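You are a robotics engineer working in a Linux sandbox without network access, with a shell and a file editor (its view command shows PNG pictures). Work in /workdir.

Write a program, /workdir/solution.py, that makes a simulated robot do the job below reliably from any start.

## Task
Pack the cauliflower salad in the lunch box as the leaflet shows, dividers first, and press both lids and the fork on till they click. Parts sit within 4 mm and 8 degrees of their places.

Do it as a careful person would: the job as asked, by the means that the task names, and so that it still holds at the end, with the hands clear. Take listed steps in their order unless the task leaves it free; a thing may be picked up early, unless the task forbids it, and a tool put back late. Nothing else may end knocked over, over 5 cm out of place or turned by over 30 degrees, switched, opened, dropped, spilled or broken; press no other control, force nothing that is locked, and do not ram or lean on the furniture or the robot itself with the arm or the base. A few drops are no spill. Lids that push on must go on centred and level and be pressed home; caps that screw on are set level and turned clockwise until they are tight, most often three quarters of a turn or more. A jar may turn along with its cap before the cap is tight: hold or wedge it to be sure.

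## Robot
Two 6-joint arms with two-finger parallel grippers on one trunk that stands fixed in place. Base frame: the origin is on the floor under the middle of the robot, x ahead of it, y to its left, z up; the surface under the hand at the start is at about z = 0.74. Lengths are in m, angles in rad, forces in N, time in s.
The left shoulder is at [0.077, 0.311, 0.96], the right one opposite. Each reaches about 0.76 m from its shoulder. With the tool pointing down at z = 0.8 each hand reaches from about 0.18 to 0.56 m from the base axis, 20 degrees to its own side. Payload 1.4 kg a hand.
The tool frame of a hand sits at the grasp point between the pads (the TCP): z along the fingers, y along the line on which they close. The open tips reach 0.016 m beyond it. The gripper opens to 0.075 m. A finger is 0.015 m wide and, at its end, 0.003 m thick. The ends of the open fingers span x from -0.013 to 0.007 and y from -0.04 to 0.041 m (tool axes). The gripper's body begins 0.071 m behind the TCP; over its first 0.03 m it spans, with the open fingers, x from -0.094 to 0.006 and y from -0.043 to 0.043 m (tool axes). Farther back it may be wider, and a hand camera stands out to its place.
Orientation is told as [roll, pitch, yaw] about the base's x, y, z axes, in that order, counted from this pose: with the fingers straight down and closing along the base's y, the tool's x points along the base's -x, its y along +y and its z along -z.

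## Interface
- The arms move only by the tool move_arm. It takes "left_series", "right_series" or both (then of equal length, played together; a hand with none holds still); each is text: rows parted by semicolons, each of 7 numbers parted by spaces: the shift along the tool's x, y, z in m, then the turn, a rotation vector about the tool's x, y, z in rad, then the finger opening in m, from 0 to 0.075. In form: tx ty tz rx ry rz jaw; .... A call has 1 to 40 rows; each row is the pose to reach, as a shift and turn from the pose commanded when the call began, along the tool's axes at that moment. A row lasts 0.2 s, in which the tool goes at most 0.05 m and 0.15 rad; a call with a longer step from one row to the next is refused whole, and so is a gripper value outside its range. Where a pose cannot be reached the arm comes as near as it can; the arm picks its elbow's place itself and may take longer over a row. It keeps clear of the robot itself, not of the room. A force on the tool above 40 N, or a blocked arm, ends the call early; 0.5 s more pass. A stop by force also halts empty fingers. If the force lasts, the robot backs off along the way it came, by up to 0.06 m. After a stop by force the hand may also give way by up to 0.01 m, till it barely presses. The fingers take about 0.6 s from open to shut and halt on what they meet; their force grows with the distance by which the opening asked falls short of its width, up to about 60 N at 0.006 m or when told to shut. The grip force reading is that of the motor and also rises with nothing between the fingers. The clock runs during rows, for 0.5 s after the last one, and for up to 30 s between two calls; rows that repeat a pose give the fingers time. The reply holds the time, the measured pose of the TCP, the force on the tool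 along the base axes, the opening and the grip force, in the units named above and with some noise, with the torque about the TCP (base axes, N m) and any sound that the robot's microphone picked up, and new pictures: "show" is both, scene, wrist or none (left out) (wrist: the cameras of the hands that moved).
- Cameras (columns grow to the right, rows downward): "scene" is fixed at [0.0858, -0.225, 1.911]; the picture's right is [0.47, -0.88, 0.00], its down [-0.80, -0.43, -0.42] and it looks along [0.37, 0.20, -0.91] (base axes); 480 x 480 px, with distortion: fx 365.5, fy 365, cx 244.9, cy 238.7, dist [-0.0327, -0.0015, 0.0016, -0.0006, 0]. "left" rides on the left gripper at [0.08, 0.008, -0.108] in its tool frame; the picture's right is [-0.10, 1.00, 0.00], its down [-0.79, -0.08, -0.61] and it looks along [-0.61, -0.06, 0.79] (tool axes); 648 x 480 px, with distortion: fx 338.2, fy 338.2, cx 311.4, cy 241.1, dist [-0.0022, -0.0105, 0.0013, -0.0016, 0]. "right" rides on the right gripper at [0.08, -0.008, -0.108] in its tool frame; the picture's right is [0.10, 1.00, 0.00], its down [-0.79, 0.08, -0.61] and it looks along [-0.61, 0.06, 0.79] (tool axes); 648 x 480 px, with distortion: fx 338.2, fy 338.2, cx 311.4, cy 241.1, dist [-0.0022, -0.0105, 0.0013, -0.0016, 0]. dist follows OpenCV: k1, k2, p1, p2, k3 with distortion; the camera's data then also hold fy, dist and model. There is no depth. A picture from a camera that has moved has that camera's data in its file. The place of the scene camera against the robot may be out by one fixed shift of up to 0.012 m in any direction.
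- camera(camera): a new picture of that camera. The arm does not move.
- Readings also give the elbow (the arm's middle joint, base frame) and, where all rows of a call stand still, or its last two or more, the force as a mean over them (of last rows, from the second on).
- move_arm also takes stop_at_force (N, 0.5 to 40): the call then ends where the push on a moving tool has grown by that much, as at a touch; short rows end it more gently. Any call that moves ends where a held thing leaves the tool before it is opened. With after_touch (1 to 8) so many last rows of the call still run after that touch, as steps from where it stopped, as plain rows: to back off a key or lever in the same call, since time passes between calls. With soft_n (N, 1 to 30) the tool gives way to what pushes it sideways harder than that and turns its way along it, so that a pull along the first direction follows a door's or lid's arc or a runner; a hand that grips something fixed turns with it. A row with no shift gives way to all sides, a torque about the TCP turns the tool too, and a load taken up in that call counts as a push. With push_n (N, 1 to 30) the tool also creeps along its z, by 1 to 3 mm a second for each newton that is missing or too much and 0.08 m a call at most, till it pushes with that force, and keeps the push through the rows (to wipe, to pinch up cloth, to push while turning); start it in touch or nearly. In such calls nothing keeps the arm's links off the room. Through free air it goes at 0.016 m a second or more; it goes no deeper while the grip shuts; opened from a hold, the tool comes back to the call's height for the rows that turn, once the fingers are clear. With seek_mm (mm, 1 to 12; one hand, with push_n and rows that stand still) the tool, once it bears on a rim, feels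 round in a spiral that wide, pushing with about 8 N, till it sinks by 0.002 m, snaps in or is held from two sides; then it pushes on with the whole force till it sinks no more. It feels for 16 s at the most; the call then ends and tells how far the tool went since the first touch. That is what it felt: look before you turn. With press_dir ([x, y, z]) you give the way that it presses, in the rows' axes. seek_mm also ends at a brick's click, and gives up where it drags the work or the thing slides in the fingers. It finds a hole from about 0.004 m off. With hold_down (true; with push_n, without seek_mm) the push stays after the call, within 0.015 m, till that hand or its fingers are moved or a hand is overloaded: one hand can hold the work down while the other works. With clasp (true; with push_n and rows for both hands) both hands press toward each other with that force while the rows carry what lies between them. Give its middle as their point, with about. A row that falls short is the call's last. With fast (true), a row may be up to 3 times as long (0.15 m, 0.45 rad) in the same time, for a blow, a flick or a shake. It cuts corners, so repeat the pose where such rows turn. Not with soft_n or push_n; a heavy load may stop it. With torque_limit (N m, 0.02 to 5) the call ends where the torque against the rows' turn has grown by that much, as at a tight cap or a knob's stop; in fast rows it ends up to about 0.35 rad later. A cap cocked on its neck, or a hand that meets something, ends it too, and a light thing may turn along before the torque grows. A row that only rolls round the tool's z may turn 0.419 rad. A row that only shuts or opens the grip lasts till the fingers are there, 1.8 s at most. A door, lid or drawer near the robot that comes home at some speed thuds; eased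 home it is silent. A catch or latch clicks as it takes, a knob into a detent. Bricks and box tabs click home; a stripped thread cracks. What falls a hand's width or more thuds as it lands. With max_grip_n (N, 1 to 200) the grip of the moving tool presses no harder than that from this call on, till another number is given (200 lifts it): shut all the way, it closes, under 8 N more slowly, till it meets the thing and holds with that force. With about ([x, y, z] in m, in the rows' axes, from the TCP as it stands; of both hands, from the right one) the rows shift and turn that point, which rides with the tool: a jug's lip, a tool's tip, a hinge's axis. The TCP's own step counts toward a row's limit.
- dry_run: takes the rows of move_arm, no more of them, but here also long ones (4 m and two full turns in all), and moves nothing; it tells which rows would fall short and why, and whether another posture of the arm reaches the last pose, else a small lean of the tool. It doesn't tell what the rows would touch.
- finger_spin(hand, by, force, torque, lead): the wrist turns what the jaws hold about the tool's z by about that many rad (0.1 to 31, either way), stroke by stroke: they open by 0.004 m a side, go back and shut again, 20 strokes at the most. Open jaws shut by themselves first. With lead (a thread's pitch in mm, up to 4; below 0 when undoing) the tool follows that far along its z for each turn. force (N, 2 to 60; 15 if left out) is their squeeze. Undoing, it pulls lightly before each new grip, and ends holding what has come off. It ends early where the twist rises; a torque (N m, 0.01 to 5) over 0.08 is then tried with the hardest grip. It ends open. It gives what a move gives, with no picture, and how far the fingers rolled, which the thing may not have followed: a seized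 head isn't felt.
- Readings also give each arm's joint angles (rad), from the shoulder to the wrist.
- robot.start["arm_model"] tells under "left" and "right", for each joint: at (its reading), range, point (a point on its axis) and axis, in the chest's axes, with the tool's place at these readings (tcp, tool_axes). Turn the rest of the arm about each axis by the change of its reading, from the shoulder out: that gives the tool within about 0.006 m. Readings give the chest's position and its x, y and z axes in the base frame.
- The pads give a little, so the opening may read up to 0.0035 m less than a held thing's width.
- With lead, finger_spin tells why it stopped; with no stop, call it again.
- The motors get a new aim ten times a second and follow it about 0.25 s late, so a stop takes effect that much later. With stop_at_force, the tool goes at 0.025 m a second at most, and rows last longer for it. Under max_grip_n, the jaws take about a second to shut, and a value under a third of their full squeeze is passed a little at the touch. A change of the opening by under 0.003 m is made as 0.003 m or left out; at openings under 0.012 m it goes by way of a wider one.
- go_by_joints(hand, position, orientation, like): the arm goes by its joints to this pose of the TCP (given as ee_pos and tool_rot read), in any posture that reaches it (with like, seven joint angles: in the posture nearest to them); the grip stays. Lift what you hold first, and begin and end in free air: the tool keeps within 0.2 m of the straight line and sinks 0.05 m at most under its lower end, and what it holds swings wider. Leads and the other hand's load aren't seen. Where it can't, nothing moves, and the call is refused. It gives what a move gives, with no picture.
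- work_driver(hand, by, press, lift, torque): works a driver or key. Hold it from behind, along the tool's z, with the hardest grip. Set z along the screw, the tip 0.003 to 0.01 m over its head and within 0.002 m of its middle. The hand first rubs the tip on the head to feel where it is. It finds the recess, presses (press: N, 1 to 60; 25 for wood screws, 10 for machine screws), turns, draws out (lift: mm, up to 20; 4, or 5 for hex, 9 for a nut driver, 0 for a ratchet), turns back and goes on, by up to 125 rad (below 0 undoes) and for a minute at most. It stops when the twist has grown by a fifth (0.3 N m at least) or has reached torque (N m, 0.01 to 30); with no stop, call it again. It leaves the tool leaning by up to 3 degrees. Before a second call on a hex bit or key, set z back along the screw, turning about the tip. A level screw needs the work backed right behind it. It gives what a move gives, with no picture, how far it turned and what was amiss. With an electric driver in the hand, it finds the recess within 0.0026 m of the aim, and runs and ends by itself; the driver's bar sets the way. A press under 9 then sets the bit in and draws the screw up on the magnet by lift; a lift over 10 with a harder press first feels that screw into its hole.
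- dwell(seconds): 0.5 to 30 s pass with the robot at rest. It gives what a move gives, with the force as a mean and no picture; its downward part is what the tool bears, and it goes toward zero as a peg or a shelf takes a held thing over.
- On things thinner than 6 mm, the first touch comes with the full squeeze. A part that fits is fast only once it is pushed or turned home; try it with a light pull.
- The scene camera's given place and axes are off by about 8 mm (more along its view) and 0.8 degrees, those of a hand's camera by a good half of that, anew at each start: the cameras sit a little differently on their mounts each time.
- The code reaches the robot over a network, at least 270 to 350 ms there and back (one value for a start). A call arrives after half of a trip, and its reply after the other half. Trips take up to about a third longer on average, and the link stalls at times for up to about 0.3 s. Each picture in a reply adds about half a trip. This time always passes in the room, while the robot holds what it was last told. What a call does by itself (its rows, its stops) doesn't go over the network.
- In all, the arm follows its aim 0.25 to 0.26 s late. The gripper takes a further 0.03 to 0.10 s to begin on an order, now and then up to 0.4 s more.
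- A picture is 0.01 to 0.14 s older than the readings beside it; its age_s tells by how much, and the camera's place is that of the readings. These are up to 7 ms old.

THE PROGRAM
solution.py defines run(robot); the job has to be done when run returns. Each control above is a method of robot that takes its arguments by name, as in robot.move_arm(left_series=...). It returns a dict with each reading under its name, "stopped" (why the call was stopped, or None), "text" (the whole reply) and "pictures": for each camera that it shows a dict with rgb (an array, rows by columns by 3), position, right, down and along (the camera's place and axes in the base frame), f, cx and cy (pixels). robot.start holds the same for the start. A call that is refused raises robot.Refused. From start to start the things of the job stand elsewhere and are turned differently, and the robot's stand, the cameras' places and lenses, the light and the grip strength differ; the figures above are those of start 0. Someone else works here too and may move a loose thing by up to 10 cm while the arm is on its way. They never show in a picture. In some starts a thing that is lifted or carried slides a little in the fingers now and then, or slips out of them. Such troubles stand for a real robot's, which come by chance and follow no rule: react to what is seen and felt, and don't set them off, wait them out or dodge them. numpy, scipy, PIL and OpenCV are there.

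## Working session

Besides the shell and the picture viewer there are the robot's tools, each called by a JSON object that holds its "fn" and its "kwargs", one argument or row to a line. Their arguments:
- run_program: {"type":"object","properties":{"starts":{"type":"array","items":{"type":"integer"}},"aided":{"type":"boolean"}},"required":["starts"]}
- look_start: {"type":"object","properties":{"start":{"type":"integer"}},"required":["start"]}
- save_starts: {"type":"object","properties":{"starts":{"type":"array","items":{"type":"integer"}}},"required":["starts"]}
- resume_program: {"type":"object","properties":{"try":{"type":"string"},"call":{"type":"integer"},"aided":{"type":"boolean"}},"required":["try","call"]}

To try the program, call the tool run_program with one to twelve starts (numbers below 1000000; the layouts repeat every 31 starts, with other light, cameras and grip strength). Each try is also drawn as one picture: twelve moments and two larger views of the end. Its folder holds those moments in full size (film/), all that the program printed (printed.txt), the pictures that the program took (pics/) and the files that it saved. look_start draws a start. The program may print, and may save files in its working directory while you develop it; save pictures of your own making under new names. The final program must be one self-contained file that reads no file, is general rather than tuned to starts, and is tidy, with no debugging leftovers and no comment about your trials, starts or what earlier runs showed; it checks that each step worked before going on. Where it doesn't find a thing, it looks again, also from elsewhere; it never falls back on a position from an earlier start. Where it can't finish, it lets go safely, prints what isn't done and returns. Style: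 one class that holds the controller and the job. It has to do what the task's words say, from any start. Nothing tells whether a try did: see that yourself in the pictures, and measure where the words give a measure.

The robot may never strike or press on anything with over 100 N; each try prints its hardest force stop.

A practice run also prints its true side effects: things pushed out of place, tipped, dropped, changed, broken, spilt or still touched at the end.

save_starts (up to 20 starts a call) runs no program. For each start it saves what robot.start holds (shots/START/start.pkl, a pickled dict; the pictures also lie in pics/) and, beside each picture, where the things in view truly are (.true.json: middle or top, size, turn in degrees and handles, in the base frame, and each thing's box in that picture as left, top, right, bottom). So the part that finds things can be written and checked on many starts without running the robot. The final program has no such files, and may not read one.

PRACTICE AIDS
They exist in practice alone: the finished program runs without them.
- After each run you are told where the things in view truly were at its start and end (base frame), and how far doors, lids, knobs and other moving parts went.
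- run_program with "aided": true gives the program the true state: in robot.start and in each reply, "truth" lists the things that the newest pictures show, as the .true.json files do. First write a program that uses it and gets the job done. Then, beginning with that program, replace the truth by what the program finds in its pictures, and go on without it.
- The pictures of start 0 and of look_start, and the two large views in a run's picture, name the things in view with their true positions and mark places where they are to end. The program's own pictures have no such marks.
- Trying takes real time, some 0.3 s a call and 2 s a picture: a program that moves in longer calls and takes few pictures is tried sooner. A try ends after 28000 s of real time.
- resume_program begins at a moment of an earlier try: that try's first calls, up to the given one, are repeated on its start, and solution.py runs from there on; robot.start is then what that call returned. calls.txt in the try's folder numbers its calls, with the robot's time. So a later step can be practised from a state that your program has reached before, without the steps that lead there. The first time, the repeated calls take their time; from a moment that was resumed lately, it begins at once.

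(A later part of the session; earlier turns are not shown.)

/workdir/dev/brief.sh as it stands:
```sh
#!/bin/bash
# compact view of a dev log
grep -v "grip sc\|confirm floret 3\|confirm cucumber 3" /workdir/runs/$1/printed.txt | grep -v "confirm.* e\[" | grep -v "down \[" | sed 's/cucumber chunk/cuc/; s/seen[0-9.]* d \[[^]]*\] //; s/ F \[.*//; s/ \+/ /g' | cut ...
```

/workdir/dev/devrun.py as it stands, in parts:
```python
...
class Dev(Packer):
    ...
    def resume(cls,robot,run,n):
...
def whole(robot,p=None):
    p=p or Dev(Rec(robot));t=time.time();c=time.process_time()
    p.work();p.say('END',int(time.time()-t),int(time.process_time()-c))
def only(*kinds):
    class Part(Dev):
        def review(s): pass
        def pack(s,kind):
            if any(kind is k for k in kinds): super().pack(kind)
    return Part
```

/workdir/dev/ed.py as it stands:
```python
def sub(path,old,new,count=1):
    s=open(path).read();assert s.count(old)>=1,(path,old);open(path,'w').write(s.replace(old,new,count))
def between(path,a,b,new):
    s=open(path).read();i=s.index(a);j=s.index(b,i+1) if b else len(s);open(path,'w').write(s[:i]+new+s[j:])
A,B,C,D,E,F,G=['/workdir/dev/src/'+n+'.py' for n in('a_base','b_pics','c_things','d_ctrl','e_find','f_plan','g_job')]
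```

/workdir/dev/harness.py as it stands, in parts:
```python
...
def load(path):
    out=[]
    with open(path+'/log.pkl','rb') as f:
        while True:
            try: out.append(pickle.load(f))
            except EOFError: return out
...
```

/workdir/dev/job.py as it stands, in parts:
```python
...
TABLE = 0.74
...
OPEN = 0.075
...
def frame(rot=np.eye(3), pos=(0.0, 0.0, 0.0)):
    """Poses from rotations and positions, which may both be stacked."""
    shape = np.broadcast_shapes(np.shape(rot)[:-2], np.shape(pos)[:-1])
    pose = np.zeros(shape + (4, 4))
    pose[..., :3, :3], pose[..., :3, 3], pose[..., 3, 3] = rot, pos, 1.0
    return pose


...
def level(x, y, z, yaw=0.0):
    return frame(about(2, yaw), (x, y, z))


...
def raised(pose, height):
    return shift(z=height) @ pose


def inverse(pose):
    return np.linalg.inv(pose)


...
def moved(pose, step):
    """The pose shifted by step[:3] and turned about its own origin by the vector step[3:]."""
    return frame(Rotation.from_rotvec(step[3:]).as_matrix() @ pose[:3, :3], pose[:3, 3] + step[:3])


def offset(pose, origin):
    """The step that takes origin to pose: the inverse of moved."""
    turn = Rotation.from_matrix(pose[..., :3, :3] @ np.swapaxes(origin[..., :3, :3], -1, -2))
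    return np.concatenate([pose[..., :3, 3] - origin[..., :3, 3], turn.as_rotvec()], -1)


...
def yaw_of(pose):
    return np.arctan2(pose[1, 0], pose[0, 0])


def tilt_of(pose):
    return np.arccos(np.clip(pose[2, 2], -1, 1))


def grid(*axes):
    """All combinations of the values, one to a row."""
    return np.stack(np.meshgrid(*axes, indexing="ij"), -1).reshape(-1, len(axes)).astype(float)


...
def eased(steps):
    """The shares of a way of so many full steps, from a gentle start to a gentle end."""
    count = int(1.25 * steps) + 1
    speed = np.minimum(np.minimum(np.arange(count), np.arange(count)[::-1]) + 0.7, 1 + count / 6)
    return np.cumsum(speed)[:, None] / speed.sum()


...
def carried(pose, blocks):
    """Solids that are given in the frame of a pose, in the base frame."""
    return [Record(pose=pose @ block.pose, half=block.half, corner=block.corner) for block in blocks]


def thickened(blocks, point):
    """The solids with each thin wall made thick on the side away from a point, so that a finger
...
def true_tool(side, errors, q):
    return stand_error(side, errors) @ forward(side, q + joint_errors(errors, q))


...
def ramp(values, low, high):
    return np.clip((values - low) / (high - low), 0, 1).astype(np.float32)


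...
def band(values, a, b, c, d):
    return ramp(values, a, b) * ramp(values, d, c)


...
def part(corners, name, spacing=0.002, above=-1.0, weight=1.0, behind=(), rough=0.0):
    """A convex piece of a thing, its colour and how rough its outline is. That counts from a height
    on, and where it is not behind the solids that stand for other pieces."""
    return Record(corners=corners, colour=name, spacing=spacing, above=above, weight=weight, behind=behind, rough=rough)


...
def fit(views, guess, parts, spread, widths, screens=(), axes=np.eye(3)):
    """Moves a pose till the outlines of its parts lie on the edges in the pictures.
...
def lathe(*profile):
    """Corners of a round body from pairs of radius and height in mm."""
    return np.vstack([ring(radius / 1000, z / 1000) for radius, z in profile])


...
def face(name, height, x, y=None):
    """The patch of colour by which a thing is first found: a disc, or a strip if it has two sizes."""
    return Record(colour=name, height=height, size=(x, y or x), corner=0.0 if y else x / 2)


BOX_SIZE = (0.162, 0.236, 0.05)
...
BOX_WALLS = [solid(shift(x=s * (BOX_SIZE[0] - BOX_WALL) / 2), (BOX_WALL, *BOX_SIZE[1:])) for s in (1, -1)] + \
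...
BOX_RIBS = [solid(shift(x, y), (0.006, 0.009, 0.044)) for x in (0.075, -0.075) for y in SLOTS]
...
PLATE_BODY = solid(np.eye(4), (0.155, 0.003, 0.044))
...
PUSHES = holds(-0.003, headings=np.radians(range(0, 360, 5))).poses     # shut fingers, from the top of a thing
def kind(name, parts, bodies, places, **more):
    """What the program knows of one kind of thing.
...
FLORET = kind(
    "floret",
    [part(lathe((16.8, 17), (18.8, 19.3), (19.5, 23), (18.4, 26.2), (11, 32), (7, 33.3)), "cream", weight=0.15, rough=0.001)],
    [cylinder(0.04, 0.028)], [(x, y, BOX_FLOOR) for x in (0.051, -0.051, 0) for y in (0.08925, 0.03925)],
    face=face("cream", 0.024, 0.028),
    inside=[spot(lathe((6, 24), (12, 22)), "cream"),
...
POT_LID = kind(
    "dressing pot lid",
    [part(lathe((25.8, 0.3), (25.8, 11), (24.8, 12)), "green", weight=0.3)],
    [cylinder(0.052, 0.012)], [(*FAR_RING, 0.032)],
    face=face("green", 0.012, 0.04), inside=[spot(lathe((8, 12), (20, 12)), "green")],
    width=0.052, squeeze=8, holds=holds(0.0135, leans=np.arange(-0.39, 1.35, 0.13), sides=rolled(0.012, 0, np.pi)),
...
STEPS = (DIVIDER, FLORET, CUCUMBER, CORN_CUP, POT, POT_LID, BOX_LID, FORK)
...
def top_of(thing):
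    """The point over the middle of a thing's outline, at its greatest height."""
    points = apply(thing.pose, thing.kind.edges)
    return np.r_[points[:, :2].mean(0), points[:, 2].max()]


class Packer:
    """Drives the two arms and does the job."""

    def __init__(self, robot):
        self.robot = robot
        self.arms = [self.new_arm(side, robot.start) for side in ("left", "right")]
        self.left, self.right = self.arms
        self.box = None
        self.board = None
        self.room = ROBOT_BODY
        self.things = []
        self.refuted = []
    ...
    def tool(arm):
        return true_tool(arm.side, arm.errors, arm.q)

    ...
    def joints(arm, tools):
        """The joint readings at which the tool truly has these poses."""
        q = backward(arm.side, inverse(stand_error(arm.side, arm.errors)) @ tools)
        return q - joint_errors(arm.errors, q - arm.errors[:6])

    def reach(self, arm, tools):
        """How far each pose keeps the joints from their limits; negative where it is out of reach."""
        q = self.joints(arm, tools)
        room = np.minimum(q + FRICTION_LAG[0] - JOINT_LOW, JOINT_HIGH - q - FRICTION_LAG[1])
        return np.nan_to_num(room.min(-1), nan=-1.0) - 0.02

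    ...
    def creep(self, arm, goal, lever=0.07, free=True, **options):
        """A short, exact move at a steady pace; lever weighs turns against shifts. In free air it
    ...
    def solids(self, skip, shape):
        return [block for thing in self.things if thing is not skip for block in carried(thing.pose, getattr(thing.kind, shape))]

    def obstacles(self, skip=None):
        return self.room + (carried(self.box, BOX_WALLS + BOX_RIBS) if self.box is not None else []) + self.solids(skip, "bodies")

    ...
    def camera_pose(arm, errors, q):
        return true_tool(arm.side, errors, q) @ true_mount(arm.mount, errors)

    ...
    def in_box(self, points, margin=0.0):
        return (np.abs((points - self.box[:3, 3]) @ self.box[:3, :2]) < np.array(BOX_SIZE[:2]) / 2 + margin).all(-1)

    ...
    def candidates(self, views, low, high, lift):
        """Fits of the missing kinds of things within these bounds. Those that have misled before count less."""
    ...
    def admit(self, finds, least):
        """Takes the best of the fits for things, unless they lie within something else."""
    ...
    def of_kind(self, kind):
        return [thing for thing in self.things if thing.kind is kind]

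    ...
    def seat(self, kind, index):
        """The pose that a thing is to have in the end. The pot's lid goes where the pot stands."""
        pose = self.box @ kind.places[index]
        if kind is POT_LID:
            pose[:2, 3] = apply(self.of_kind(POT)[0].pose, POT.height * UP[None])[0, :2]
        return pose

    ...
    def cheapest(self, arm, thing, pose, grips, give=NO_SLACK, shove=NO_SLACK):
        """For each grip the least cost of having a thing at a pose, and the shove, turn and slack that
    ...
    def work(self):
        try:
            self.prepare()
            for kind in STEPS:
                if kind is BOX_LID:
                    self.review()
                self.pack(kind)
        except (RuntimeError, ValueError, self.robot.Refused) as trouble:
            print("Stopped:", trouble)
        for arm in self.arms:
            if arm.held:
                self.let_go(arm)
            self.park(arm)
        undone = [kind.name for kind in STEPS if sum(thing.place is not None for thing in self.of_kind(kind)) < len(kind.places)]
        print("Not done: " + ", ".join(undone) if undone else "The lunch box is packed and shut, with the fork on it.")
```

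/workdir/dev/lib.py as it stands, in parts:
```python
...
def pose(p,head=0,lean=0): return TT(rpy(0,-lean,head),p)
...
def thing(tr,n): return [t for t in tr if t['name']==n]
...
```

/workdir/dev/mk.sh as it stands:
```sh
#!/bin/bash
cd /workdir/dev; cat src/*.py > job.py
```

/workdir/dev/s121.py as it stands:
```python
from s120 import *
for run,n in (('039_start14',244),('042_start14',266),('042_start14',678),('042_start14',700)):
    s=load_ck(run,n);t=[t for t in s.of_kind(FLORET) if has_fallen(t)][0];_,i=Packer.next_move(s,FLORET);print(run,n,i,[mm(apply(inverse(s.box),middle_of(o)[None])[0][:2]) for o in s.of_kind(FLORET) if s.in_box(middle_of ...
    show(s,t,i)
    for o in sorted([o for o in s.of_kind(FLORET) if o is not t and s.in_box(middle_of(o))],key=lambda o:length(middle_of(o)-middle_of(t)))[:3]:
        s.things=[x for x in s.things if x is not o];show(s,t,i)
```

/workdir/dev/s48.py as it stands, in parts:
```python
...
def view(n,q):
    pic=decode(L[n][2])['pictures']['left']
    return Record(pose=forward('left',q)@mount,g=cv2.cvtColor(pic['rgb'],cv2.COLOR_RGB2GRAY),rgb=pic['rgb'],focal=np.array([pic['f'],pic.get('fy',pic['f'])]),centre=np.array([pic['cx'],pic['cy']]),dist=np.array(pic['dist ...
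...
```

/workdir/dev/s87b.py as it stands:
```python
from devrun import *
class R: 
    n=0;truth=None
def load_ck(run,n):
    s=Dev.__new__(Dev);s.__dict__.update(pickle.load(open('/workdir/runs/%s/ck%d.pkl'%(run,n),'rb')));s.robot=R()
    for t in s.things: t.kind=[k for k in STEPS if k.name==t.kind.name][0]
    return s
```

```bash
cd /workdir/dev; cat > s123.py <<'EOF'
from harness import *
for run,off,spans in (('039_start14',0,[(232,237)]),('042_start14',244,[(666,671)]),('043_start14',244,[(289,294),(413,431)])):
    L=load('/workdir/runs/'+run);print(run)
    for a,b in spans:
        for n in range(a,b+1):
            name,kw,r=L[n-off]
            fl=[t for t in r.get('truth') or [] if t['name']=='raw floret']
            p=np.array(r['left_ee_pos']) if 'left_ee_pos' in r else None
            t=min(fl,key=lambda t:np.linalg.norm(p-t['centre'])) if fl and p is not None else None
            print(n,name,len(kw.get('left_series','').split(';')),kw.get('max_grip_n',''),r.get('time'),'w',r.get('left_gripper_width'),'g',r.get('left_grip_force'),'z',p[2] if p is not None else '',(np.round((t['centre']-p)*1e3),t['tilt']) if t else '',(r['stopped'] or '')[:40])
        print()
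EOF
python s123.py; grep -c "left the tool" /workdir/runs/0[2-4]*/printed.txt | grep -v ":0"
```

```text
039_start14
232 move_arm 6  594.3 w 0.0483 g 0.0 z 0.7853 (array([  9.,  -3., -24.]), 0) 
233 move_arm 8  596.8 w 0.0483 g 0.1 z 0.7743 (array([  4.,  -1., -13.]), 0) 
234 move_arm 3 5 599.0 w 0.0362 g 4.5 z 0.7741 (array([  3.,   0., -13.]), 0) 
235 move_arm 14  603.1 w 0.02 g 0.1 z 0.8385 (array([ 16., -10., -80.]), 66) stopped in row 14 (left hand): the held 
236 go_by_joints 1  604.2 w 0.0 g 45.1 z 0.8382 (array([ 16.,  -9., -79.]), 66) 
237 dwell 1  605.5 w 0.0 g 45.5 z 0.8384 (array([ 16.,  -9., -79.]), 66) 

042_start14
666 move_arm 5  1576.6 w 0.0451 g 0.1 z 0.7815 (array([  2.,  -7., -20.]), 0) 
667 move_arm 6  1578.6 w 0.0451 g 0.0 z 0.774 (array([  2.,  -7., -13.]), 0) 
668 move_arm 4  1580.3 w 0.0451 g 0.0 z 0.7803 (array([ -1.,  -5., -19.]), 3) 
669 move_arm 3 5 1582.1 w 0.0373 g 6.4 z 0.7804 (array([  1.,  -4., -19.]), 0) 
670 move_arm 14  1586.4 w 0.0049 g 0.0 z 0.855 (array([ 11.,  -4., -94.]), 61) stopped in row 12 (left hand): the held 
671 go_by_joints 1  1587.6 w 0.0 g 30.8 z 0.8557 (array([ 11.,  -3., -95.]), 61) 

043_start14
289 move_arm 5  749.6 w 0.0429 g 0.1 z 0.7844 (array([  8.,  -7., -25.]), 66) 
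290 move_arm 6  751.6 w 0.0429 g 0.0 z 0.7782 (array([  8.,  -2., -19.]), 66) 
291 move_arm 5  753.4 w 0.0429 g 0.1 z 0.773 (array([ 11.,  -1., -14.]), 66) 
292 move_arm 3 5 755.2 w 0.0383 g 6.4 z 0.7728 (array([ 11.,   0., -14.]), 66) 
293 move_arm 14  759.1 w 0.0095 g 0.1 z 0.8296 (array([  7.,  -5., -71.]), 65) stopped in row 10 (left hand): the held 
294 go_by_joints 1  760.1 w 0.0 g 16.3 z 0.8294 (array([  7.,  -4., -70.]), 65) 

413 move_arm 7  1064.7 w 0.0516 g 0.1 z 0.7901 (array([  2., -12., -25.]), 0) 
414 move_arm 7  1067.0 w 0.0516 g 0.0 z 0.7817 (array([  3., -11., -17.]), 0) 
415 move_arm 4  1068.7 w 0.0516 g 0.1 z 0.78 (array([  4., -11., -15.]), 0) 
416 move_arm 3 5 1071.4 w 0.0375 g 7.7 z 0.7797 (array([  1., -11., -15.]), 1) 
417 move_arm 14  1075.1 w 0.0375 g 7.6 z 0.8562 (array([  2.,  -8., -16.]), 2) 
418 move_arm 24  1080.7 w 0.0375 g 7.3 z 0.849 (array([  1.,  -5., -17.]), 2) 
419 camera 1  None w None g None z   
420 move_arm 5  1083.2 w 0.0375 g 7.2 z 0.8369 (array([  1.,  -4., -17.]), 1) 
421 move_arm 10  1086.0 w 0.0375 g 7.6 z 0.8186 (array([  1.,  -4., -17.]), 2) 
422 move_arm 7  1088.2 w 0.0375 g 7.7 z 0.7953 (array([  1.,  -4., -16.]), 1) 
423 move_arm 7  1090.5 w 0.0375 g 8.0 z 0.8 (array([  0.,  -4., -19.]), 2) 
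424 move_arm 4  1092.1 w 0.0375 g 8.2 z 0.7952 (array([  0.,  -4., -16.]), 1) 
425 move_arm 5  1093.9 w 0.0375 g 7.9 z 0.7935 (array([  1.,  -5., -16.]), 2) 
426 move_arm 4  1095.6 w 0.0375 g 7.9 z 0.7957 (array([ -1.,  -4., -19.]), 2) 
427 camera 1  None w None g None z   
428 move_arm 4  1097.8 w 0.0375 g 7.9 z 0.7973 (array([  0.,  -4., -19.]), 2) 
429 camera 1  None w None g None z   
430 move_arm 5  1100.2 w 0.0213 g 0.0 z 0.7859 (array([ -2., -31., -26.]), 63) stopped in row 4 (left hand): the held t
431 go_by_joints 1  1101.3 w 0.0008 g 0.1 z 0.786 (array([ -2., -31., -26.]), 63) 

/workdir/runs/024_start32/printed.txt:1
/workdir/runs/025_start33/printed.txt:1
/workdir/runs/028_start37/printed.txt:2
/workdir/runs/029_start37/printed.txt:2
/workdir/runs/035_start42/printed.txt:1
/workdir/runs/038_start65/printed.txt:1
/workdir/runs/038_start68/printed.txt:1
/workdir/runs/039_start13/printed.txt:1
/workdir/runs/039_start14/printed.txt:1
/workdir/runs/042_start14/printed.txt:1
/workdir/runs/043_start14/printed.txt:2
```

```bash
cd /workdir; ./dev/brief.sh 038_start65 | sed -n '/DONE dressing pot$/,$p' | head -20; ls runs/038_start65/ck7*; cat > solution.py <<'EOF'
import sys; sys.path.insert(0,'/workdir/dev')
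from devrun import *
def run(robot):
    p=only(POT_LID).resume(robot,'038_start65',751)
    p.of_kind(POT_LID)[0].sure=False
    whole(robot,p)
EOF
cd dev; OMP_NUM_THREADS=1 python -c "
from s87b import *
s=load_ck('038_start65',751);print(s.of_kind(POT_LID)[0].pose, [k for k in vars(s.of_kind(POT_LID)[0])], vars(s.left).keys(), s.__dict__.keys())"
```

```text
728 DONE dressing pot
728 PICK dressing pot lid [0.321 0.282] left cost2.5 [0.3 0.06]
 ! 743 move_arm ['stopped in row 17 (left hand): the held thing left the tool; the commanded pose is now the m
745 PUT FAILED
745 STUDY dressing pot lid [0.301 0.059]
751 admit [('dressi', 0.95)] [('dressing pot lid', 'e[-0.4, -0.6, -0.0] t0/180')]
751 studied [0.95] e[27.5, -62.0, 0.0] t0/180
751 PICK dressing pot lid [0.274 0.12 ] right cost0.3 direct
850 let go est[1.7, -3.8, 6.4] t0
852 PRESS dressing pot lid
855 confirm dressing 1 sc0.68 est[-0.5, -0.8, 2.5] t0 TRUE[0.6, -4.2, 9.0] t180
877 pressed 37 False
877 STUDY dressing pot lid [ 0.468 -0.194]
884 studied [0.36, 0.89] est[1.5, -5.4, 9.3] t1 TRUE[1.5, -5.2, 9.0] t180
884 PICK dressing pot lid [ 0.471 -0.2 ] right cost0.2 direct
886 confirm dressing 1 sc0.92 est[1.8, -5.0, 9.0] t0 TRUE[1.6, -5.2, 9.0] t180
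991 PUT FAILED
1015 PUT FAILED
1029 STUDY dressing pot lid [0.299 0.06 ]
1036 studied [0.99] e[0.1, -1.5, 0.2] t0/180
runs/038_start65/ck704.pkl
runs/038_start65/ck728.pkl
runs/038_start65/ck75.pkl
runs/038_start65/ck751.pkl
[[ 1.     -0.     -0.      0.2736]
 [ 0.      1.     -0.0004  0.1204]
 [ 0.      0.0004  1.      0.74  ]
 [ 0.      0.      0.      1.    ]] ['kind', 'pose', 'sure', 'place', 'fast', 'doubted', 'tries'] dict_keys(['side', 'q', 'aim', 'lag', 'jaw', 'width', 'force', 'mount', 'errors', 'tips', 'greys', 'parked', 'held', 'grip', 'slipped', 'motor']) dict_keys(['arms', 'left', 'right', 'box', 'board', 'room', 'things', 'refuted', 'shunned', 'sightings', 'clicked', 'tbox', 'robot'])
```

{"fn": "resume_program", "kwargs": {
  "try": "038_start65",
  "call": 751,
  "aided": true
}}

```text
start 65: the program ran to its end; ended at 1965 s after 90 calls; force stops 0; side effects: none; picture: runs/044_start65/film.png
truly, at the start (base frame, m): lunch box middle [0.439, -0.107, 0.765], turned -96.0 degrees; divider middle [0.311, -0.358, 0.767], turned -91.0 degrees; divider middle [0.355, -0.358, 0.767], turned -91.0 degrees; raw floret middle [0.422, 0.333, 0.765], turned -90.0 degrees; raw floret middle [0.476, 0.169, 0.765], turned 92.0 degrees; raw floret middle [0.574, 0.333, 0.765], turned 4.0 degrees; raw floret middle [0.595, 0.216, 0.765], turned 97.0 degrees; raw floret middle [0.498, 0.257, 0.765], turned 98.0 degrees; raw floret middle [0.48, 0.073, 0.757], turned -132.0 degrees; cucumber chunk middle [0.297, 0.024, 0.752], turned -170.0 degrees; cucumber chunk middle [0.329, 0.419, 0.752], turned -144.0 degrees; cucumber chunk middle [0.545, 0.421, 0.752], turned -3.0 degrees; sweet corn cup middle [0.309, 0.114, 0.759], turned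 -125.0 degrees; dressing pot middle [0.318, 0.207, 0.758], turned -103.0 degrees; dressing pot lid middle [0.319, 0.282, 0.746], turned 93.0 degrees; lunch box lid middle [0.522, -0.444, 0.754], turned -92.0 degrees
truly, at the end (base frame, m): lunch box middle [0.439, -0.108, 0.765], turned -96.0 degrees; divider middle [0.434, -0.155, 0.766], turned 174.0 degrees; divider middle [0.441, -0.097, 0.766], turned 174.0 degrees; raw floret middle [0.393, -0.065, 0.761], turned -51.0 degrees; raw floret middle [0.493, -0.076, 0.761], turned -36.0 degrees; raw floret middle [0.447, -0.02, 0.761], turned -2.0 degrees; raw floret middle [0.443, -0.071, 0.761], turned 133.0 degrees; raw floret middle [0.397, -0.015, 0.761], turned 80.0 degrees; raw floret middle [0.5, -0.027, 0.761], turned 134.0 degrees; cucumber chunk middle [0.487, -0.131, 0.756], turned -147.0 degrees; cucumber chunk middle [0.388, -0.12, 0.756], turned 121.0 degrees; cucumber chunk middle [0.438, -0.126, 0.756], turned -23.0 degrees; sweet corn cup middle [0.391, -0.185, 0.763], turned -177.0 degrees; dressing pot middle [0.47, -0.193, 0.762], turned -64.0 degrees; dressing pot lid middle [0.47, -0.193, 0.778], turned 98.0 degrees; lunch box lid middle [0.522, -0.444, 0.754], turned -92.0 degrees
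751 STUDY dressing pot lid [0.274 0.12 ]
757   studied [0.96] e[-0.6, -0.2, 1.0] t179/180
757 PICK dressing pot lid [0.273 0.121] left cost24.8 [0.3  0.06]
760   confirm dressing 1 sc0.92 seen0.84 d [-0.4, -0.6, -0.8] e[-0.9, -0.7, 0.1] t179/180
769   down [-1.5, 1.0, -0.5] [-0.2, 0.4, 0.0] att [-105.0, 44.0, 0.0] F [-0.0, 1.0, 3.0]
774   grip sc0.87 seen0.75 w 51.3 d [0.7, 0.0, -0.1] [0.0, -0.8, -0.0] e[0.9, 0.7, 0.9] t66/67
782   down [0.8, -0.6, -0.3] [0.6, -0.1, -0.1] att [60.0, -70.0, -0.0] F [-2.0, 0.0, 3.0]
784 STUDY dressing pot lid [0.299 0.06 ]
791   admit [('dressi', 0.97)] [('dressing pot lid', 'e[-0.4, -1.5, -0.9] t0/0')]
791   studied [0.97] e[-14.0, -23.0, 0.0] t0/0
791 PICK dressing pot lid [0.313 0.082] right cost0.5 direct
795   confirm dressing 1 sc1.00 seen1.00 d [-0.9, 2.3, 1.3] e[-1.3, 0.8, 0.5] t0/0
804   down [0.2, -0.4, -1.0] [-1.5, -1.1, -0.5] att [150.0, -0.0, 0.0] F [0.0, -0.0, 2.0]
808   grip sc0.96 seen0.75 w 51.7 d [1.1, 0.0, -0.6] [0.0, -0.2, -0.0] e[-0.2, -1.3, 0.6] t0/2
821   down [0.6, 1.3, -0.2] [-0.1, 0.6, 0.2] att [84.0, -2.0, 0.0] F [-3.0, -1.0, 4.0]
822   grip sc0.69 seen0.76 w 51.7 d [-0.9, 0.2, -0.2] [0.0, -0.1, 0.0] e[0.5, -0.1, -1.7] t0/2
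822   let go est[0.8, 1.3, -0.0] t0 F [-3.0, -1.0, 4.0]
824 PRESS dressing pot lid
827   confirm dressing 1 sc0.81 seen1.00 d [-0.1, 2.2, -0.4] est[0.4, 1.3, -0.4] t0 TRUE[1.2, -0.2, 1.0] t0
833   down [-1.4, -0.6, 1.9] [1.0, 0.2, 0.1] att [114.0, 6.0, -0.0] F [4.0, 1.0, 8.0]
   ! 838 move_arm ['heard: snap']
840   pressed 16 True
840 DONE dressing pot lid
Not done: lunch box lid, fork
841 END 182 5
```

```bash
cd /workdir/dev; cat > e_.py <<'EOF'
from ed import *
sub(G,"except (RuntimeError, ValueError, self.robot.Refused) as trouble:","except (RuntimeError, ValueError, IndexError, cv2.error, self.robot.Refused) as trouble:")
EOF
python e_.py; ./mk.sh
cat > build.py <<'EOF'
"""Writes the final program: job.py without the development hooks."""
import re,sys
s=open('/workdir/dev/job.py').read()
s=re.sub(r'^ *(self\.(last_\w+|all_finds)|found\.fills) = .*\n','',s,flags=re.M)
s=re.sub(r'\n+class Packer','\n\n\nclass Packer',s)
s=s.rstrip('\n')+'\n\n\ndef run(robot):\n    Packer(robot).work()\n'
open(sys.argv[1] if len(sys.argv)>1 else '/workdir/dev/final.py','w').write(s)
EOF
python build.py; diff job.py final.py; python -m pyflakes final.py 2>&1 | head; awk 'length>125' final.py | wc -l; awk '{ if (length>m) m=length } END {print m}' final.py
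python - <<'EOF'
import ast,re
s=open('/workdir/dev/final.py').read();t=ast.parse(s)
names=[n.name for n in ast.walk(t) if isinstance(n,ast.FunctionDef)]+[x.id for n in t.body if isinstance(n,ast.Assign) for g in n.targets for x in ast.walk(g) if isinstance(x,ast.Name)]
print('unused:',[n for n in names if len(re.findall(r'\b'+n+r'\b',s))<2])
EOF
sed -n 328,370p final.py; grep -n "#" final.py | grep -v "# ---"
```

```text
1279d1278
<         found.fills = fills
1319d1317
<         self.last_finds = finds
1342d1339
<         self.all_finds = finds
1390d1386
<         self.last_box = found
1418d1413
<         self.last_confirm = found
1627d1621
<         self.last_grip = best
1798d1791
<             self.last_force = force
1960a1954,1957
> 
> 
> def run(robot):
>     Packer(robot).work()
python3.13: No module named pyflakes
24
139
unused: ['__init__']
    flat = cv2.undistortPoints(np.array(pixels, float).reshape(-1, 1, 2), matrix, view.dist).reshape(-1, 2)
    return np.c_[flat, np.ones(len(flat))] @ view.pose[:3, :3].T


def on_height(view, pixels, z):
    """Where the pixels' lines of sight meet a level plane."""
    way = rays(view, pixels)
    return view.pose[:3, 3] + way * ((z - view.pose[2, 3]) / np.minimum(way[:, 2], -0.05))[:, None]


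def in_view(view, point):
    """Whether the point is in the picture and not behind the gripper."""
    ahead = unit(point - view.pose[:3, 3]) @ view.pose[:3, 2] > 0.5
    return ahead and sample(view.gripper, project(view, point[None]), outside=1.0).item() < 0.5


def sample(image, pixels, outside=None):
    pixels = np.clip(pixels, -1e4, 1e4).astype(np.float32).reshape((len(pixels), -1, 2))
    border = dict(borderMode=cv2.BORDER_REPLICATE) if outside is None else dict(borderValue=outside)
    return cv2.remap(image, pixels[..., 0], pixels[..., 1], cv2.INTER_LINEAR, **border)


def ramp(values, low, high):
    return np.clip((values - low) / (high - low), 0, 1).astype(np.float32)


def disc(radius):
    return cv2.getStructuringElement(cv2.MORPH_ELLIPSE, (2 * radius + 1, 2 * radius + 1))


def blobs(mask, least):
    """The pixels (column, row) of each connected patch of at least that area, the largest first."""
    count, labels, stats, _ = cv2.connectedComponentsWithStats(mask.astype(np.uint8))
    order = sorted(range(1, count), key=lambda i: -stats[i, cv2.CC_STAT_AREA])
    return [np.argwhere(labels == i)[:, ::-1] for i in order if stats[i, cv2.CC_STAT_AREA] >= least]


def band(values, a, b, c, d):
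    return ramp(values, a, b) * ramp(values, d, c)


def colour(view, name):
    """How well each pixel matches a named colour, from 0 to 1."""
20:RELAY = 1.5         # the planner's cost of setting a thing down on its way
21:HOVER = 0.07        # from this far above a grip the hand takes its last look
194:# How far a joint's command must lead it before it moves down (first row) or up.
275:# Errors of an arm: 6 joint zeros, shift (3) and tilt (2) of its foot, camera mount (6), sag (3).
278:FINGERTIP = np.array([0.0065, 0.0015, 0.015])       # the corner that the camera sees, from the pad
377:# By the logarithms of red and of blue over green, and by brightness, in pictures that give the gripper this grey.
668:# The workstation, from the middle of its cutting board.
677:PAD = np.array([-0.0015, 0.0, 0.008])       # where the fingers bear on a thing, in the tool frame
712:PUSHES = holds(-0.003, headings=np.radians(range(0, 360, 5))).poses     # shut fingers, from the top of a thing
1291:        firm, loose = (0.002, 0.003, 1.0), (0.005, 0.15, 0.94)      # spread in height and tilt, and credit
1300:        spots = 1 if kind is CUCUMBER and self.in_box(middle) else len(kind.inside)     # its skin is too dark there
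1606:        # The fingers centre the thing between them and turn it square to them.
1687:            if kind is FORK and index is not None:      # it would roll over on the lip of its clip
1902:            if thing.sure and thing.kind in (FLORET, FORK):     # one that has fallen over looks much the same
```

```bash
cd /workdir/dev; awk 'length>120 {print FILENAME":"FNR": "$0}' src/*.py
```

```text
src/a_base.py:277: ERROR_SPREAD = np.r_[0.015, 0.015, 0.015, 0.04, 0.04, 0.06, [0.003] * 3, [0.01] * 2, [0.006] * 3, [0.008] * 3, 0.001, 0.001, 0.004]
src/b_pics.py:80:     "stalk": lambda r, b, g: ramp(r + b, -0.11, -0.16) * band(b, -0.5, -0.4, -0.15, -0.11) * band(r, -0.3, -0.2, 0.12, 0.17),
src/b_pics.py:92:     return Record(**{**vars(view), "image": np.clip(125 + 1.7 * (view.image - 125), 0, 255), "colours": {}, "ceiling": 255})
src/c_things.py:45: BOX_RINGS = [part(np.vstack([ring(0.0244, z, *middle) for z in (0.005, 0.0117)]), "not teal", 0.005, above=0.011, behind=BOX_WALLS)
src/c_things.py:122:     edges = outer[::3] if len(outer) > 60 else np.vstack([np.linspace(a, b, 6) for a in outer[::2] for b in outer[1::3]])
src/c_things.py:141:                [part(prism(([x], 0.8, [z])), "white", 0.0008, behind=[PLATE_BODY]) for x, z in grid((-77.5, 77.5), (2, 42))],
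src/c_things.py:145:     nudges=np.array([(0, 0), (0, 0), (0, -1.5), (0, 1.5), (-2, 0), (2, 0), (0, -3), (0, 3), (-3.5, 0), (3.5, 0)]) / 1000)
src/c_things.py:148:     [part(lathe((16.8, 17), (18.8, 19.3), (19.5, 23), (18.4, 26.2), (11, 32), (7, 33.3)), "cream", weight=0.15, rough=0.001)],
src/c_things.py:154:     fallen_holds=holds(0.022, (np.pi / 2,), (0.0,), (0, -0.2, 0.2, -0.45, 0.45), sides=rolled(0.044, *np.linspace(-2, 2, 31))),
src/c_things.py:160:     [part(lathe((20.3, 24)), "pale green", weight=0.25), part(lathe((20.3, 0.5), (20.3, 24)), "cucumber", 0.004, weight=0.15)],
src/c_things.py:179:     face=face("pale green", 0.035, 0.028), inside=[spot(lathe((12, 35)), "pale green", 0.05, 0.3), spot(lathe((22, 25)), "pot")],
src/c_things.py:200:      part(prism(([29.5], 7, [0, 2.5]), ([41], 11.5, [0, 2.5]), ([70.5], 10.5, [0, 2])), "orange", weight=0.3, behind=[FORK_HANDLE])],
src/c_things.py:203:     falls=np.vstack([level(0, 0, 0, turn) @ rolled(0.0117, 0.45, -0.45, np.pi / 2, -np.pi / 2, np.pi) for turn in (0, np.pi)]),
src/d_ctrl.py:26:                       errors=USUAL_ERRORS.copy(), tips=None, greys=[], parked=False, held=None, grip=None, slipped=False)
src/d_ctrl.py:75:                 self.robot.go_by_joints(hand=arm.side, position=pose[:3, 3].tolist(), orientation=[roll, -lean, heading])
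src/d_ctrl.py:86:         self.clicked |= any(row.startswith("heard") and ("click" in row or "snap" in row) for row in reply["text"].split("\n"))
src/d_ctrl.py:90:                 arm.held.pose = level(*pose[:2, 3], min(pose[2, 3], TABLE + BOX_SIZE[2] * self.in_box(pose[:3, 3])), yaw_of(pose))
src/d_ctrl.py:161:         return [block for thing in self.things if thing is not skip for block in carried(thing.pose, getattr(thing.kind, shape))]
src/d_ctrl.py:164:         return self.room + (carried(self.box, BOX_WALLS + BOX_RIBS) if self.box is not None else []) + self.solids(skip, "bodies")
src/d_ctrl.py:186:         """Tool poses from start to end: on a line, or by the joints where that is out of reach and nothing can spill."""
src/d_ctrl.py:189:         if self.reach(arm, path).min() < -0.015 and np.isfinite(b - a).all() and not (arm.held and arm.held.kind.spills):
src/d_ctrl.py:190:             return true_tool(arm.side, arm.errors, a + eased(max(len(path) / 1.25, np.abs(b - a).max() / turn)) * (b - a))
src/d_ctrl.py:207:             if self.reach(arm, path).min() < -0.015 or np.abs(np.diff(self.joints(arm, path), axis=0)).max(initial=0) > 0.35:
src/d_ctrl.py:279:         heading, lean, roll, far = grid(bearing + np.arange(-1.2, 1.21, 0.2), np.arange(-0.15, 0.8, 0.15), rolls, ranges).T
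src/d_ctrl.py:349:                     seen = self.camera_pose(arm, errors, np.array([s.view.q for s in own])) @ np.array([s.box for s in own])
src/d_ctrl.py:373:             tools = self.viewpoints(arm, self.box[:3, 3] + 0.025 * UP, (0.23, 0.27, 0.32), margin, (-0.45, -0.2, 0, 0.2, 0.45))
src/e_find.py:51:         tries = [(upright @ level(0, 0, 0, turn), *(loose if lift else firm)) for turn in ((0, np.pi) if kind is FORK else (0,))]
src/e_find.py:86:         self.admit([found for lift in (0.016, 0.032, 0.048, 0.064) for found in self.candidates(views, low, high, lift)],
src/f_plan.py:20:                     + 1.5 * np.maximum(slant - 0.35, 0) + 4 * ramp(slant, 0.55, 0.95) * self.in_box(tools[ok][:, :3, 3]))
src/f_plan.py:63:             if len(chosen) < count * len(yaws) and all(np.hypot(x[i] - x[j], y[i] - y[j]) > 0.05 or yaw[i] != yaw[j] for j in chosen):
src/f_plan.py:75:         leaves = [0 * own if index is None else self.cheapest(arm, thing, self.seat(kind, index), grips, kind.slacks[index])[0]
src/f_plan.py:95:         jaws, blocks = np.minimum(width + np.arange(0.004, 0.025, 0.001), OPEN), thickened(self.obstacles(thing), tool[:3, 3])
src/f_plan.py:153:         arm.held, arm.grip = thing, inverse(moved(meant, offset(inverse(self.tool(arm)) @ thing.pose, meant) * (1, 0, 1, 0, 1, 0)))
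src/f_plan.py:160:         """Corrects where the held thing sits in the fingers. If it has swung round between them, that counts as a slip."""
src/f_plan.py:164:             found = fit([view], guess, thing.kind.held_parts, [0.003, 0.0007, 0.003, 0.005, 0.03, 0.005], (20, 12, 6, 4), (), tool[:3, :3])
src/f_plan.py:221:                 self.creep(arm, raised(self.tool(arm), goal[2, 3] + kind.descent[0] + 0.003 - self.tool(arm)[2, 3]), lever, free=False)
src/f_plan.py:287:         return frame(pos=top_of(thing) + np.array([[-0.25 * rolls * way], [way]])) @ PUSHES, 0 if room.max() > 0.015 else np.inf
src/f_plan.py:321:             costs.append(np.where((room > 0.05) & (free > 0), ramp(room, 0.4, 0) + np.abs(lean - 0.1) - 50 * free, np.inf))
src/g_job.py:9:         turn = 0 if len(kind.turns) > 2 else np.abs((yaw_of(gap) - np.array(kind.turns) + np.pi) % (2 * np.pi) - np.pi).min()
src/g_job.py:108:                 thing.pose = pose if tilt_of(pose) > (0.5 if thing.kind is FLORET else min(0.3 + 0.1 * thing.tries, 0.8)) else thing.pose
src/g_job.py:116:             doubtful = [thing for thing in self.things if not thing.sure and (thing.kind is kind or self.in_box(middle_of(thing)))]
src/g_job.py:156:         undone = [kind.name for kind in STEPS if sum(thing.place is not None for thing in self.of_kind(kind)) < len(kind.places)]
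```

```bash
cd /workdir/dev; cp job.py job_before_wrap.py; cat > e_.py <<'EOF'
from ed import *
def wrap(path,a,b,n): sub(path,a+' '+b,a+'\n'+' '*n+b)
wrap(A,'[0.003] * 3, [0.01] * 2,','[0.006] * 3',21)
wrap(B,'band(b, -0.5, -0.4, -0.15, -0.11)','* band(r, -0.3',29)
sub(B,'''    return Record(**{**vars(view), "image": np.clip(125 + 1.7 * (view.image - 125), 0, 255), "colours"''','''    image = np.clip(125 + 1.7 * (view.image - 125), 0, 255)
    return Record(**{**vars(view), "image": image, "colours"''')
wrap(C,'for z in (0.005, 0.0117)]),','"not teal"',18)
sub(C,'''    edges = outer[::3] if len(outer) > 60 else np.vstack([np.linspace(a, b, 6) for a in outer[::2] for b in outer[1::3]])
''','''    edges = outer[::3]
    if len(outer) <= 60:
        edges = np.vstack([np.linspace(a, b, 6) for a in outer[::2] for b in outer[1::3]])
''')
wrap(C,'0.0008, behind=[PLATE_BODY])','for x, z in',16)
wrap(C,'(0, -1.5), (0, 1.5), (-2, 0), (2, 0),','(0, -3)',21)
wrap(C,'(11, 32), (7, 33.3)),','"cream"',10)
wrap(C,'(0, -0.2, 0.2, -0.45, 0.45),','sides=',23)
wrap(C,'"pale green", weight=0.25),','part(lathe((20.3, 0.5)',5)
wrap(C,'face=face("pale green", 0.035, 0.028),','inside=',4)
wrap(C,'([70.5], 10.5, [0, 2])),','"orange"',10)
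wrap(C,'-np.pi / 2, np.pi)','for turn in',21)
sub(D,'tips=None, greys=[], parked=False, held=None, grip=None, slipped=False)','tips=None, greys=[],\n                      parked=False, held=None, grip=None, slipped=False)')
wrap(D,'position=pose[:3, 3].tolist(),','orientation=',40)
sub(D,'''        self.clicked |= any(row.startswith("heard") and ("click" in row or "snap" in row) for row in reply["text"].split("\\n"))
''','''        sounds = [row for row in reply["text"].split("\\n") if row.startswith("heard")]
        self.clicked |= any("click" in sound or "snap" in sound for sound in sounds)
''')
sub(D,'''                arm.held.pose = level(*pose[:2, 3], min(pose[2, 3], TABLE + BOX_SIZE[2] * self.in_box(pose[:3, 3])), yaw_of(pose))
''','''                landing = min(pose[2, 3], TABLE + BOX_SIZE[2] * self.in_box(pose[:3, 3]))
                arm.held.pose = level(*pose[:2, 3], landing, yaw_of(pose))
''')
wrap(D,'if thing is not skip','for block in carried(thing.pose, getattr',16)
sub(D,'''        return self.room + (carried(self.box, BOX_WALLS + BOX_RIBS) if self.box is not None else []) + self.solids(skip, "bodies")
''','''        box = [] if self.box is None else carried(self.box, BOX_WALLS + BOX_RIBS)
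        return self.room + box + self.solids(skip, "bodies")
''')
wrap(D,'or by the joints where that is out of reach','and nothing can spill',8)
sub(D,'''        if self.reach(arm, path).min() < -0.015 and np.isfinite(b - a).all() and not (arm.held and arm.held.kind.spills):
            return true_tool(arm.side, arm.errors, a + eased(max(len(path) / 1.25, np.abs(b - a).max() / turn)) * (b - a))
''','''        may_tilt = not (arm.held and arm.held.kind.spills)
        if self.reach(arm, path).min() < -0.015 and np.isfinite(b - a).all() and may_tilt:
            share = eased(max(len(path) / 1.25, np.abs(b - a).max() / turn))
            return true_tool(arm.side, arm.errors, a + share * (b - a))
''')
sub(D,'''            if self.reach(arm, path).min() < -0.015 or np.abs(np.diff(self.joints(arm, path), axis=0)).max(initial=0) > 0.35:
''','''            jump = np.abs(np.diff(self.joints(arm, path), axis=0)).max(initial=0)
            if self.reach(arm, path).min() < -0.015 or jump > 0.35:
''')
sub(D,'''        heading, lean, roll, far = grid(bearing + np.arange(-1.2, 1.21, 0.2), np.arange(-0.15, 0.8, 0.15), rolls, ranges).T
''','''        headings, leans = bearing + np.arange(-1.2, 1.21, 0.2), np.arange(-0.15, 0.8, 0.15)
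        heading, lean, roll, far = grid(headings, leans, rolls, ranges).T
''')
sub(D,'''                    seen = self.camera_pose(arm, errors, np.array([s.view.q for s in own])) @ np.array([s.box for s in own])
                    gaps = offset(seen, boxes[[s.stay for s in own]])
''','''                    cameras = self.camera_pose(arm, errors, np.array([s.view.q for s in own]))
                    gaps = offset(cameras @ np.array([s.box for s in own]), boxes[[s.stay for s in own]])
''')
wrap(D,'(0.23, 0.27, 0.32), margin,','(-0.45, -0.2',36)
wrap(E,'*(loose if lift else firm))','for turn in',17)
sub(E,'''        self.admit([found for lift in (0.016, 0.032, 0.048, 0.064) for found in self.candidates(views, low, high, lift)],
                   max(least, 0.45))
''','''        finds = [found for lift in (0.016, 0.032, 0.048, 0.064) for found in self.candidates(views, low, high, lift)]
        self.admit(finds, max(least, 0.45))
''')
wrap(F,'+ 1.5 * np.maximum(slant - 0.35, 0)','+ 4 * ramp(slant',20)
sub(F,'''            if len(chosen) < count * len(yaws) and all(np.hypot(x[i] - x[j], y[i] - y[j]) > 0.05 or yaw[i] != yaw[j] for j in chosen):
                chosen.append(i)
''','''            if all(np.hypot(x[i] - x[j], y[i] - y[j]) > 0.05 or yaw[i] != yaw[j] for j in chosen):
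                chosen.append(i)
            if len(chosen) == count * len(yaws):
                break
''')
sub(F,'''        leaves = [0 * own if index is None else self.cheapest(arm, thing, self.seat(kind, index), grips, kind.slacks[index])[0]
                  for arm in self.arms]
''','''        leaves = [0 * own if index is None else
                  self.cheapest(arm, thing, self.seat(kind, index), grips, kind.slacks[index])[0] for arm in self.arms]
''')
sub(F,'''        jaws, blocks = np.minimum(width + np.arange(0.004, 0.025, 0.001), OPEN), thickened(self.obstacles(thing), tool[:3, 3])
''','''        jaws = np.minimum(width + np.arange(0.004, 0.025, 0.001), OPEN)
        blocks = thickened(self.obstacles(thing), tool[:3, 3])
''')
sub(F,'''        arm.held, arm.grip = thing, inverse(moved(meant, offset(inverse(self.tool(arm)) @ thing.pose, meant) * (1, 0, 1, 0, 1, 0)))
''','''        miss = offset(inverse(self.tool(arm)) @ thing.pose, meant) * (1, 0, 1, 0, 1, 0)
        arm.held, arm.grip = thing, inverse(moved(meant, miss))
''')
wrap(F,'If it has swung round between them,','that counts as a slip',8)
sub(F,'''            found = fit([view], guess, thing.kind.held_parts, [0.003, 0.0007, 0.003, 0.005, 0.03, 0.005], (20, 12, 6, 4), (), tool[:3, :3])
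''','''            spread = [0.003, 0.0007, 0.003, 0.005, 0.03, 0.005]
            found = fit([view], guess, thing.kind.held_parts, spread, (20, 12, 6, 4), axes=tool[:3, :3])
''')
sub(F,'''                self.creep(arm, raised(self.tool(arm), goal[2, 3] + kind.descent[0] + 0.003 - self.tool(arm)[2, 3]), lever, free=False)
''','''                tool = self.tool(arm)
                self.creep(arm, raised(tool, goal[2, 3] + kind.descent[0] + 0.003 - tool[2, 3]), lever, free=False)
''')
sub(F,'''        return frame(pos=top_of(thing) + np.array([[-0.25 * rolls * way], [way]])) @ PUSHES, 0 if room.max() > 0.015 else np.inf
''','''        paths = frame(pos=top_of(thing) + np.array([[-0.25 * rolls * way], [way]])) @ PUSHES
        return paths, 0 if room.max() > 0.015 else np.inf
''')
sub(F,'''            costs.append(np.where((room > 0.05) & (free > 0), ramp(room, 0.4, 0) + np.abs(lean - 0.1) - 50 * free, np.inf))
''','''            cost = ramp(room, 0.4, 0) + np.abs(lean - 0.1) - 50 * free
            costs.append(np.where((room > 0.05) & (free > 0), cost, np.inf))
''')
sub(G,'''        turn = 0 if len(kind.turns) > 2 else np.abs((yaw_of(gap) - np.array(kind.turns) + np.pi) % (2 * np.pi) - np.pi).min()
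''','''        turns = np.abs((yaw_of(gap) - np.array(kind.turns) + np.pi) % (2 * np.pi) - np.pi)
        turn = 0 if len(turns) > 2 else turns.min()
''')
sub(G,'''                thing.pose = pose if tilt_of(pose) > (0.5 if thing.kind is FLORET else min(0.3 + 0.1 * thing.tries, 0.8)) else thing.pose
''','''                if tilt_of(pose) > (0.5 if thing.kind is FLORET else min(0.3 + 0.1 * thing.tries, 0.8)):
                    thing.pose = pose
''')
wrap(G,'doubtful = [thing for thing in self.things','if not thing.sure',24)
wrap(G,'undone = [kind.name for kind in STEPS','if sum(',18)
EOF
python e_.py; ./mk.sh; python build.py; awk 'length>120' final.py; wc -l final.py; OMP_NUM_THREADS=1 timeout 500 python s121.py | head -5; cp final.py ../solution.py; cp -r src src_bak15
```

```text
1998 final.py
039_start14 244 1 [[48.8, 89.1], [53.7, 34.3]]
  none 0.2
  left cost 27.5 t2.1 pick [4.1, 31.7, -16.8] spot [ 0.38 -0.2 ] put [-75.0, 36.3, -0.0] tilt 63 low 1.1 route True
042_start14 266 1 [[48.8, 89.1], [31.0, 43.0]]
  left cost 24.0 t2.1 pick [-4.1, 30.9, -9.9] spot [0.46 0.08] put [-75.0, 36.3, -11.5] tilt 63 low 1.1 route True
```

```bash
cd /workdir; ls runs/039_start12 | grep -v "^ck" ; sed -n '1,4p;300,302p' runs/039_start12/calls.txt | cut -c1-400; ls runs/039_start12/pics | head -5; ls runs/039_start12/pics | wc -l; df -h /workdir | tail -1; du -sh runs
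```

```text
calls.txt
film
film.png
log.pkl
pics
printed.txt
solution.py
views.pkl
1 3.2 s move_arm
2 5.8 s move_arm
3 6.1 s camera
4 9.7 s move_arm
300 704.4 s move_arm
301 706.0 s move_arm
302 707.8 s move_arm
000_left.json
000_left.png
000_right.json
000_right.png
000_scene.json
268
/dev/vda        252G  9.9G   72G  13% /
8.2G	runs
```

{"fn": "run_program", "kwargs": {
  "starts": [95,109]
}}

```text
start 95: the program ran to its end; ended at 1954 s after 881 calls; force stops 0; side effects: none; picture: runs/045_start95/film.png
truly, at the start (base frame, m): lunch box middle [0.503, 0.022, 0.765], turned -90.0 degrees; divider middle [0.366, -0.209, 0.767], turned -99.0 degrees; divider middle [0.41, -0.216, 0.767], turned -99.0 degrees; raw floret middle [0.598, 0.518, 0.757], turned -85.0 degrees; raw floret middle [0.664, 0.515, 0.757], turned -67.0 degrees; raw floret middle [0.366, 0.405, 0.757], turned 89.0 degrees; raw floret middle [0.414, 0.418, 0.756], turned -88.0 degrees; raw floret middle [0.527, 0.529, 0.757], turned 65.0 degrees; raw floret middle [0.348, 0.321, 0.757], turned -36.0 degrees; cucumber chunk middle [0.51, 0.376, 0.76], turned -107.0 degrees; cucumber chunk middle [0.623, 0.422, 0.76], turned 90.0 degrees; cucumber chunk middle [0.66, 0.312, 0.76], turned -109.0 degrees; sweet corn cup middle [0.384, 0.246, 0.759], turned -84.0 degrees; dressing pot middle [0.365, 0.131, 0.758], turned -88.0 degrees; dressing pot lid middle [0.386, 0.52, 0.746], turned -176.0 degrees; lunch box lid middle [0.574, -0.437, 0.754], turned -103.0 degrees
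truly, at the end (base frame, m): lunch box middle [0.509, 0.024, 0.765], turned -90.0 degrees; divider middle [0.509, -0.022, 0.766], turned 180.0 degrees; divider middle [0.51, 0.035, 0.766], turned 180.0 degrees; raw floret middle [0.459, 0.064, 0.761], turned 155.0 degrees; raw floret middle [0.51, 0.063, 0.761], turned -126.0 degrees; raw floret middle [0.458, 0.113, 0.761], turned -1.0 degrees; raw floret middle [0.56, 0.063, 0.761], turned 168.0 degrees; raw floret middle [0.509, 0.113, 0.761], turned -56.0 degrees; raw floret middle [0.56, 0.113, 0.761], turned -127.0 degrees; cucumber chunk middle [0.456, 0.007, 0.756], turned 73.0 degrees; cucumber chunk middle [0.508, 0.008, 0.756], turned 0.0 degrees; cucumber chunk middle [0.558, 0.007, 0.756], turned 131.0 degrees; sweet corn cup middle [0.47, -0.057, 0.763], turned -175.0 degrees; dressing pot middle [0.549, -0.057, 0.762], turned 1.0 degrees; dressing pot lid middle [0.549, -0.057, 0.778], turned 123.0 degrees; lunch box lid middle [0.509, 0.024, 0.797], turned -90.0 degrees
The lunch box is packed and shut, with the fork on it.

start 109: the program ran to its end; ended at 2448 s after 1074 calls; force stops 0; side effects: none; picture: runs/045_start109/film.png
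truly, at the start (base frame, m): lunch box middle [0.583, -0.034, 0.765], turned -87.0 degrees; divider middle [0.477, -0.309, 0.767], turned -78.0 degrees; divider middle [0.52, -0.299, 0.767], turned -78.0 degrees; raw floret middle [0.494, 0.479, 0.757], turned -144.0 degrees; raw floret middle [0.708, 0.233, 0.765], turned -11.0 degrees; raw floret middle [0.724, 0.383, 0.765], turned 4.0 degrees; raw floret middle [0.437, 0.087, 0.757], turned 60.0 degrees; raw floret middle [0.648, 0.307, 0.765], turned 98.0 degrees; raw floret middle [0.552, 0.294, 0.765], turned 163.0 degrees; cucumber chunk middle [0.57, 0.134, 0.752], turned -22.0 degrees; cucumber chunk middle [0.515, 0.409, 0.756], turned 178.0 degrees; cucumber chunk middle [0.653, 0.129, 0.752], turned -10.0 degrees; sweet corn cup middle [0.486, 0.183, 0.759], turned -87.0 degrees; dressing pot middle [0.446, 0.262, 0.758], turned 18.0 degrees; dressing pot lid middle [0.44, 0.386, 0.746], turned 124.0 degrees; lunch box lid middle [0.673, -0.415, 0.754], turned -89.0 degrees
truly, at the end (base frame, m): lunch box middle [0.591, -0.026, 0.765], turned -89.0 degrees; divider middle [0.593, -0.072, 0.766], turned 1.0 degrees; divider middle [0.591, -0.015, 0.766], turned 1.0 degrees; raw floret middle [0.588, 0.012, 0.761], turned 38.0 degrees; raw floret middle [0.639, 0.013, 0.761], turned -39.0 degrees; raw floret middle [0.587, 0.063, 0.761], turned 4.0 degrees; raw floret middle [0.64, 0.062, 0.761], turned -34.0 degrees; raw floret middle [0.539, 0.011, 0.761], turned 84.0 degrees; raw floret middle [0.538, 0.061, 0.761], turned -107.0 degrees; cucumber chunk middle [0.64, -0.042, 0.756], turned -4.0 degrees; cucumber chunk middle [0.515, 0.409, 0.756], turned 178.0 degrees; cucumber chunk middle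 [0.573, -0.038, 0.756], turned -37.0 degrees; sweet corn cup middle [0.486, 0.183, 0.759], turned -87.0 degrees; dressing pot middle [0.446, 0.262, 0.758], turned 18.0 degrees; dressing pot lid middle [0.44, 0.386, 0.746], turned 124.0 degrees; lunch box lid middle [0.673, -0.415, 0.754], turned -89.0 degrees
Stopped: a cucumber chunk is not in its place
Not done: cucumber chunk, corn cup, dressing pot, dressing pot lid, lunch box lid, fork
```

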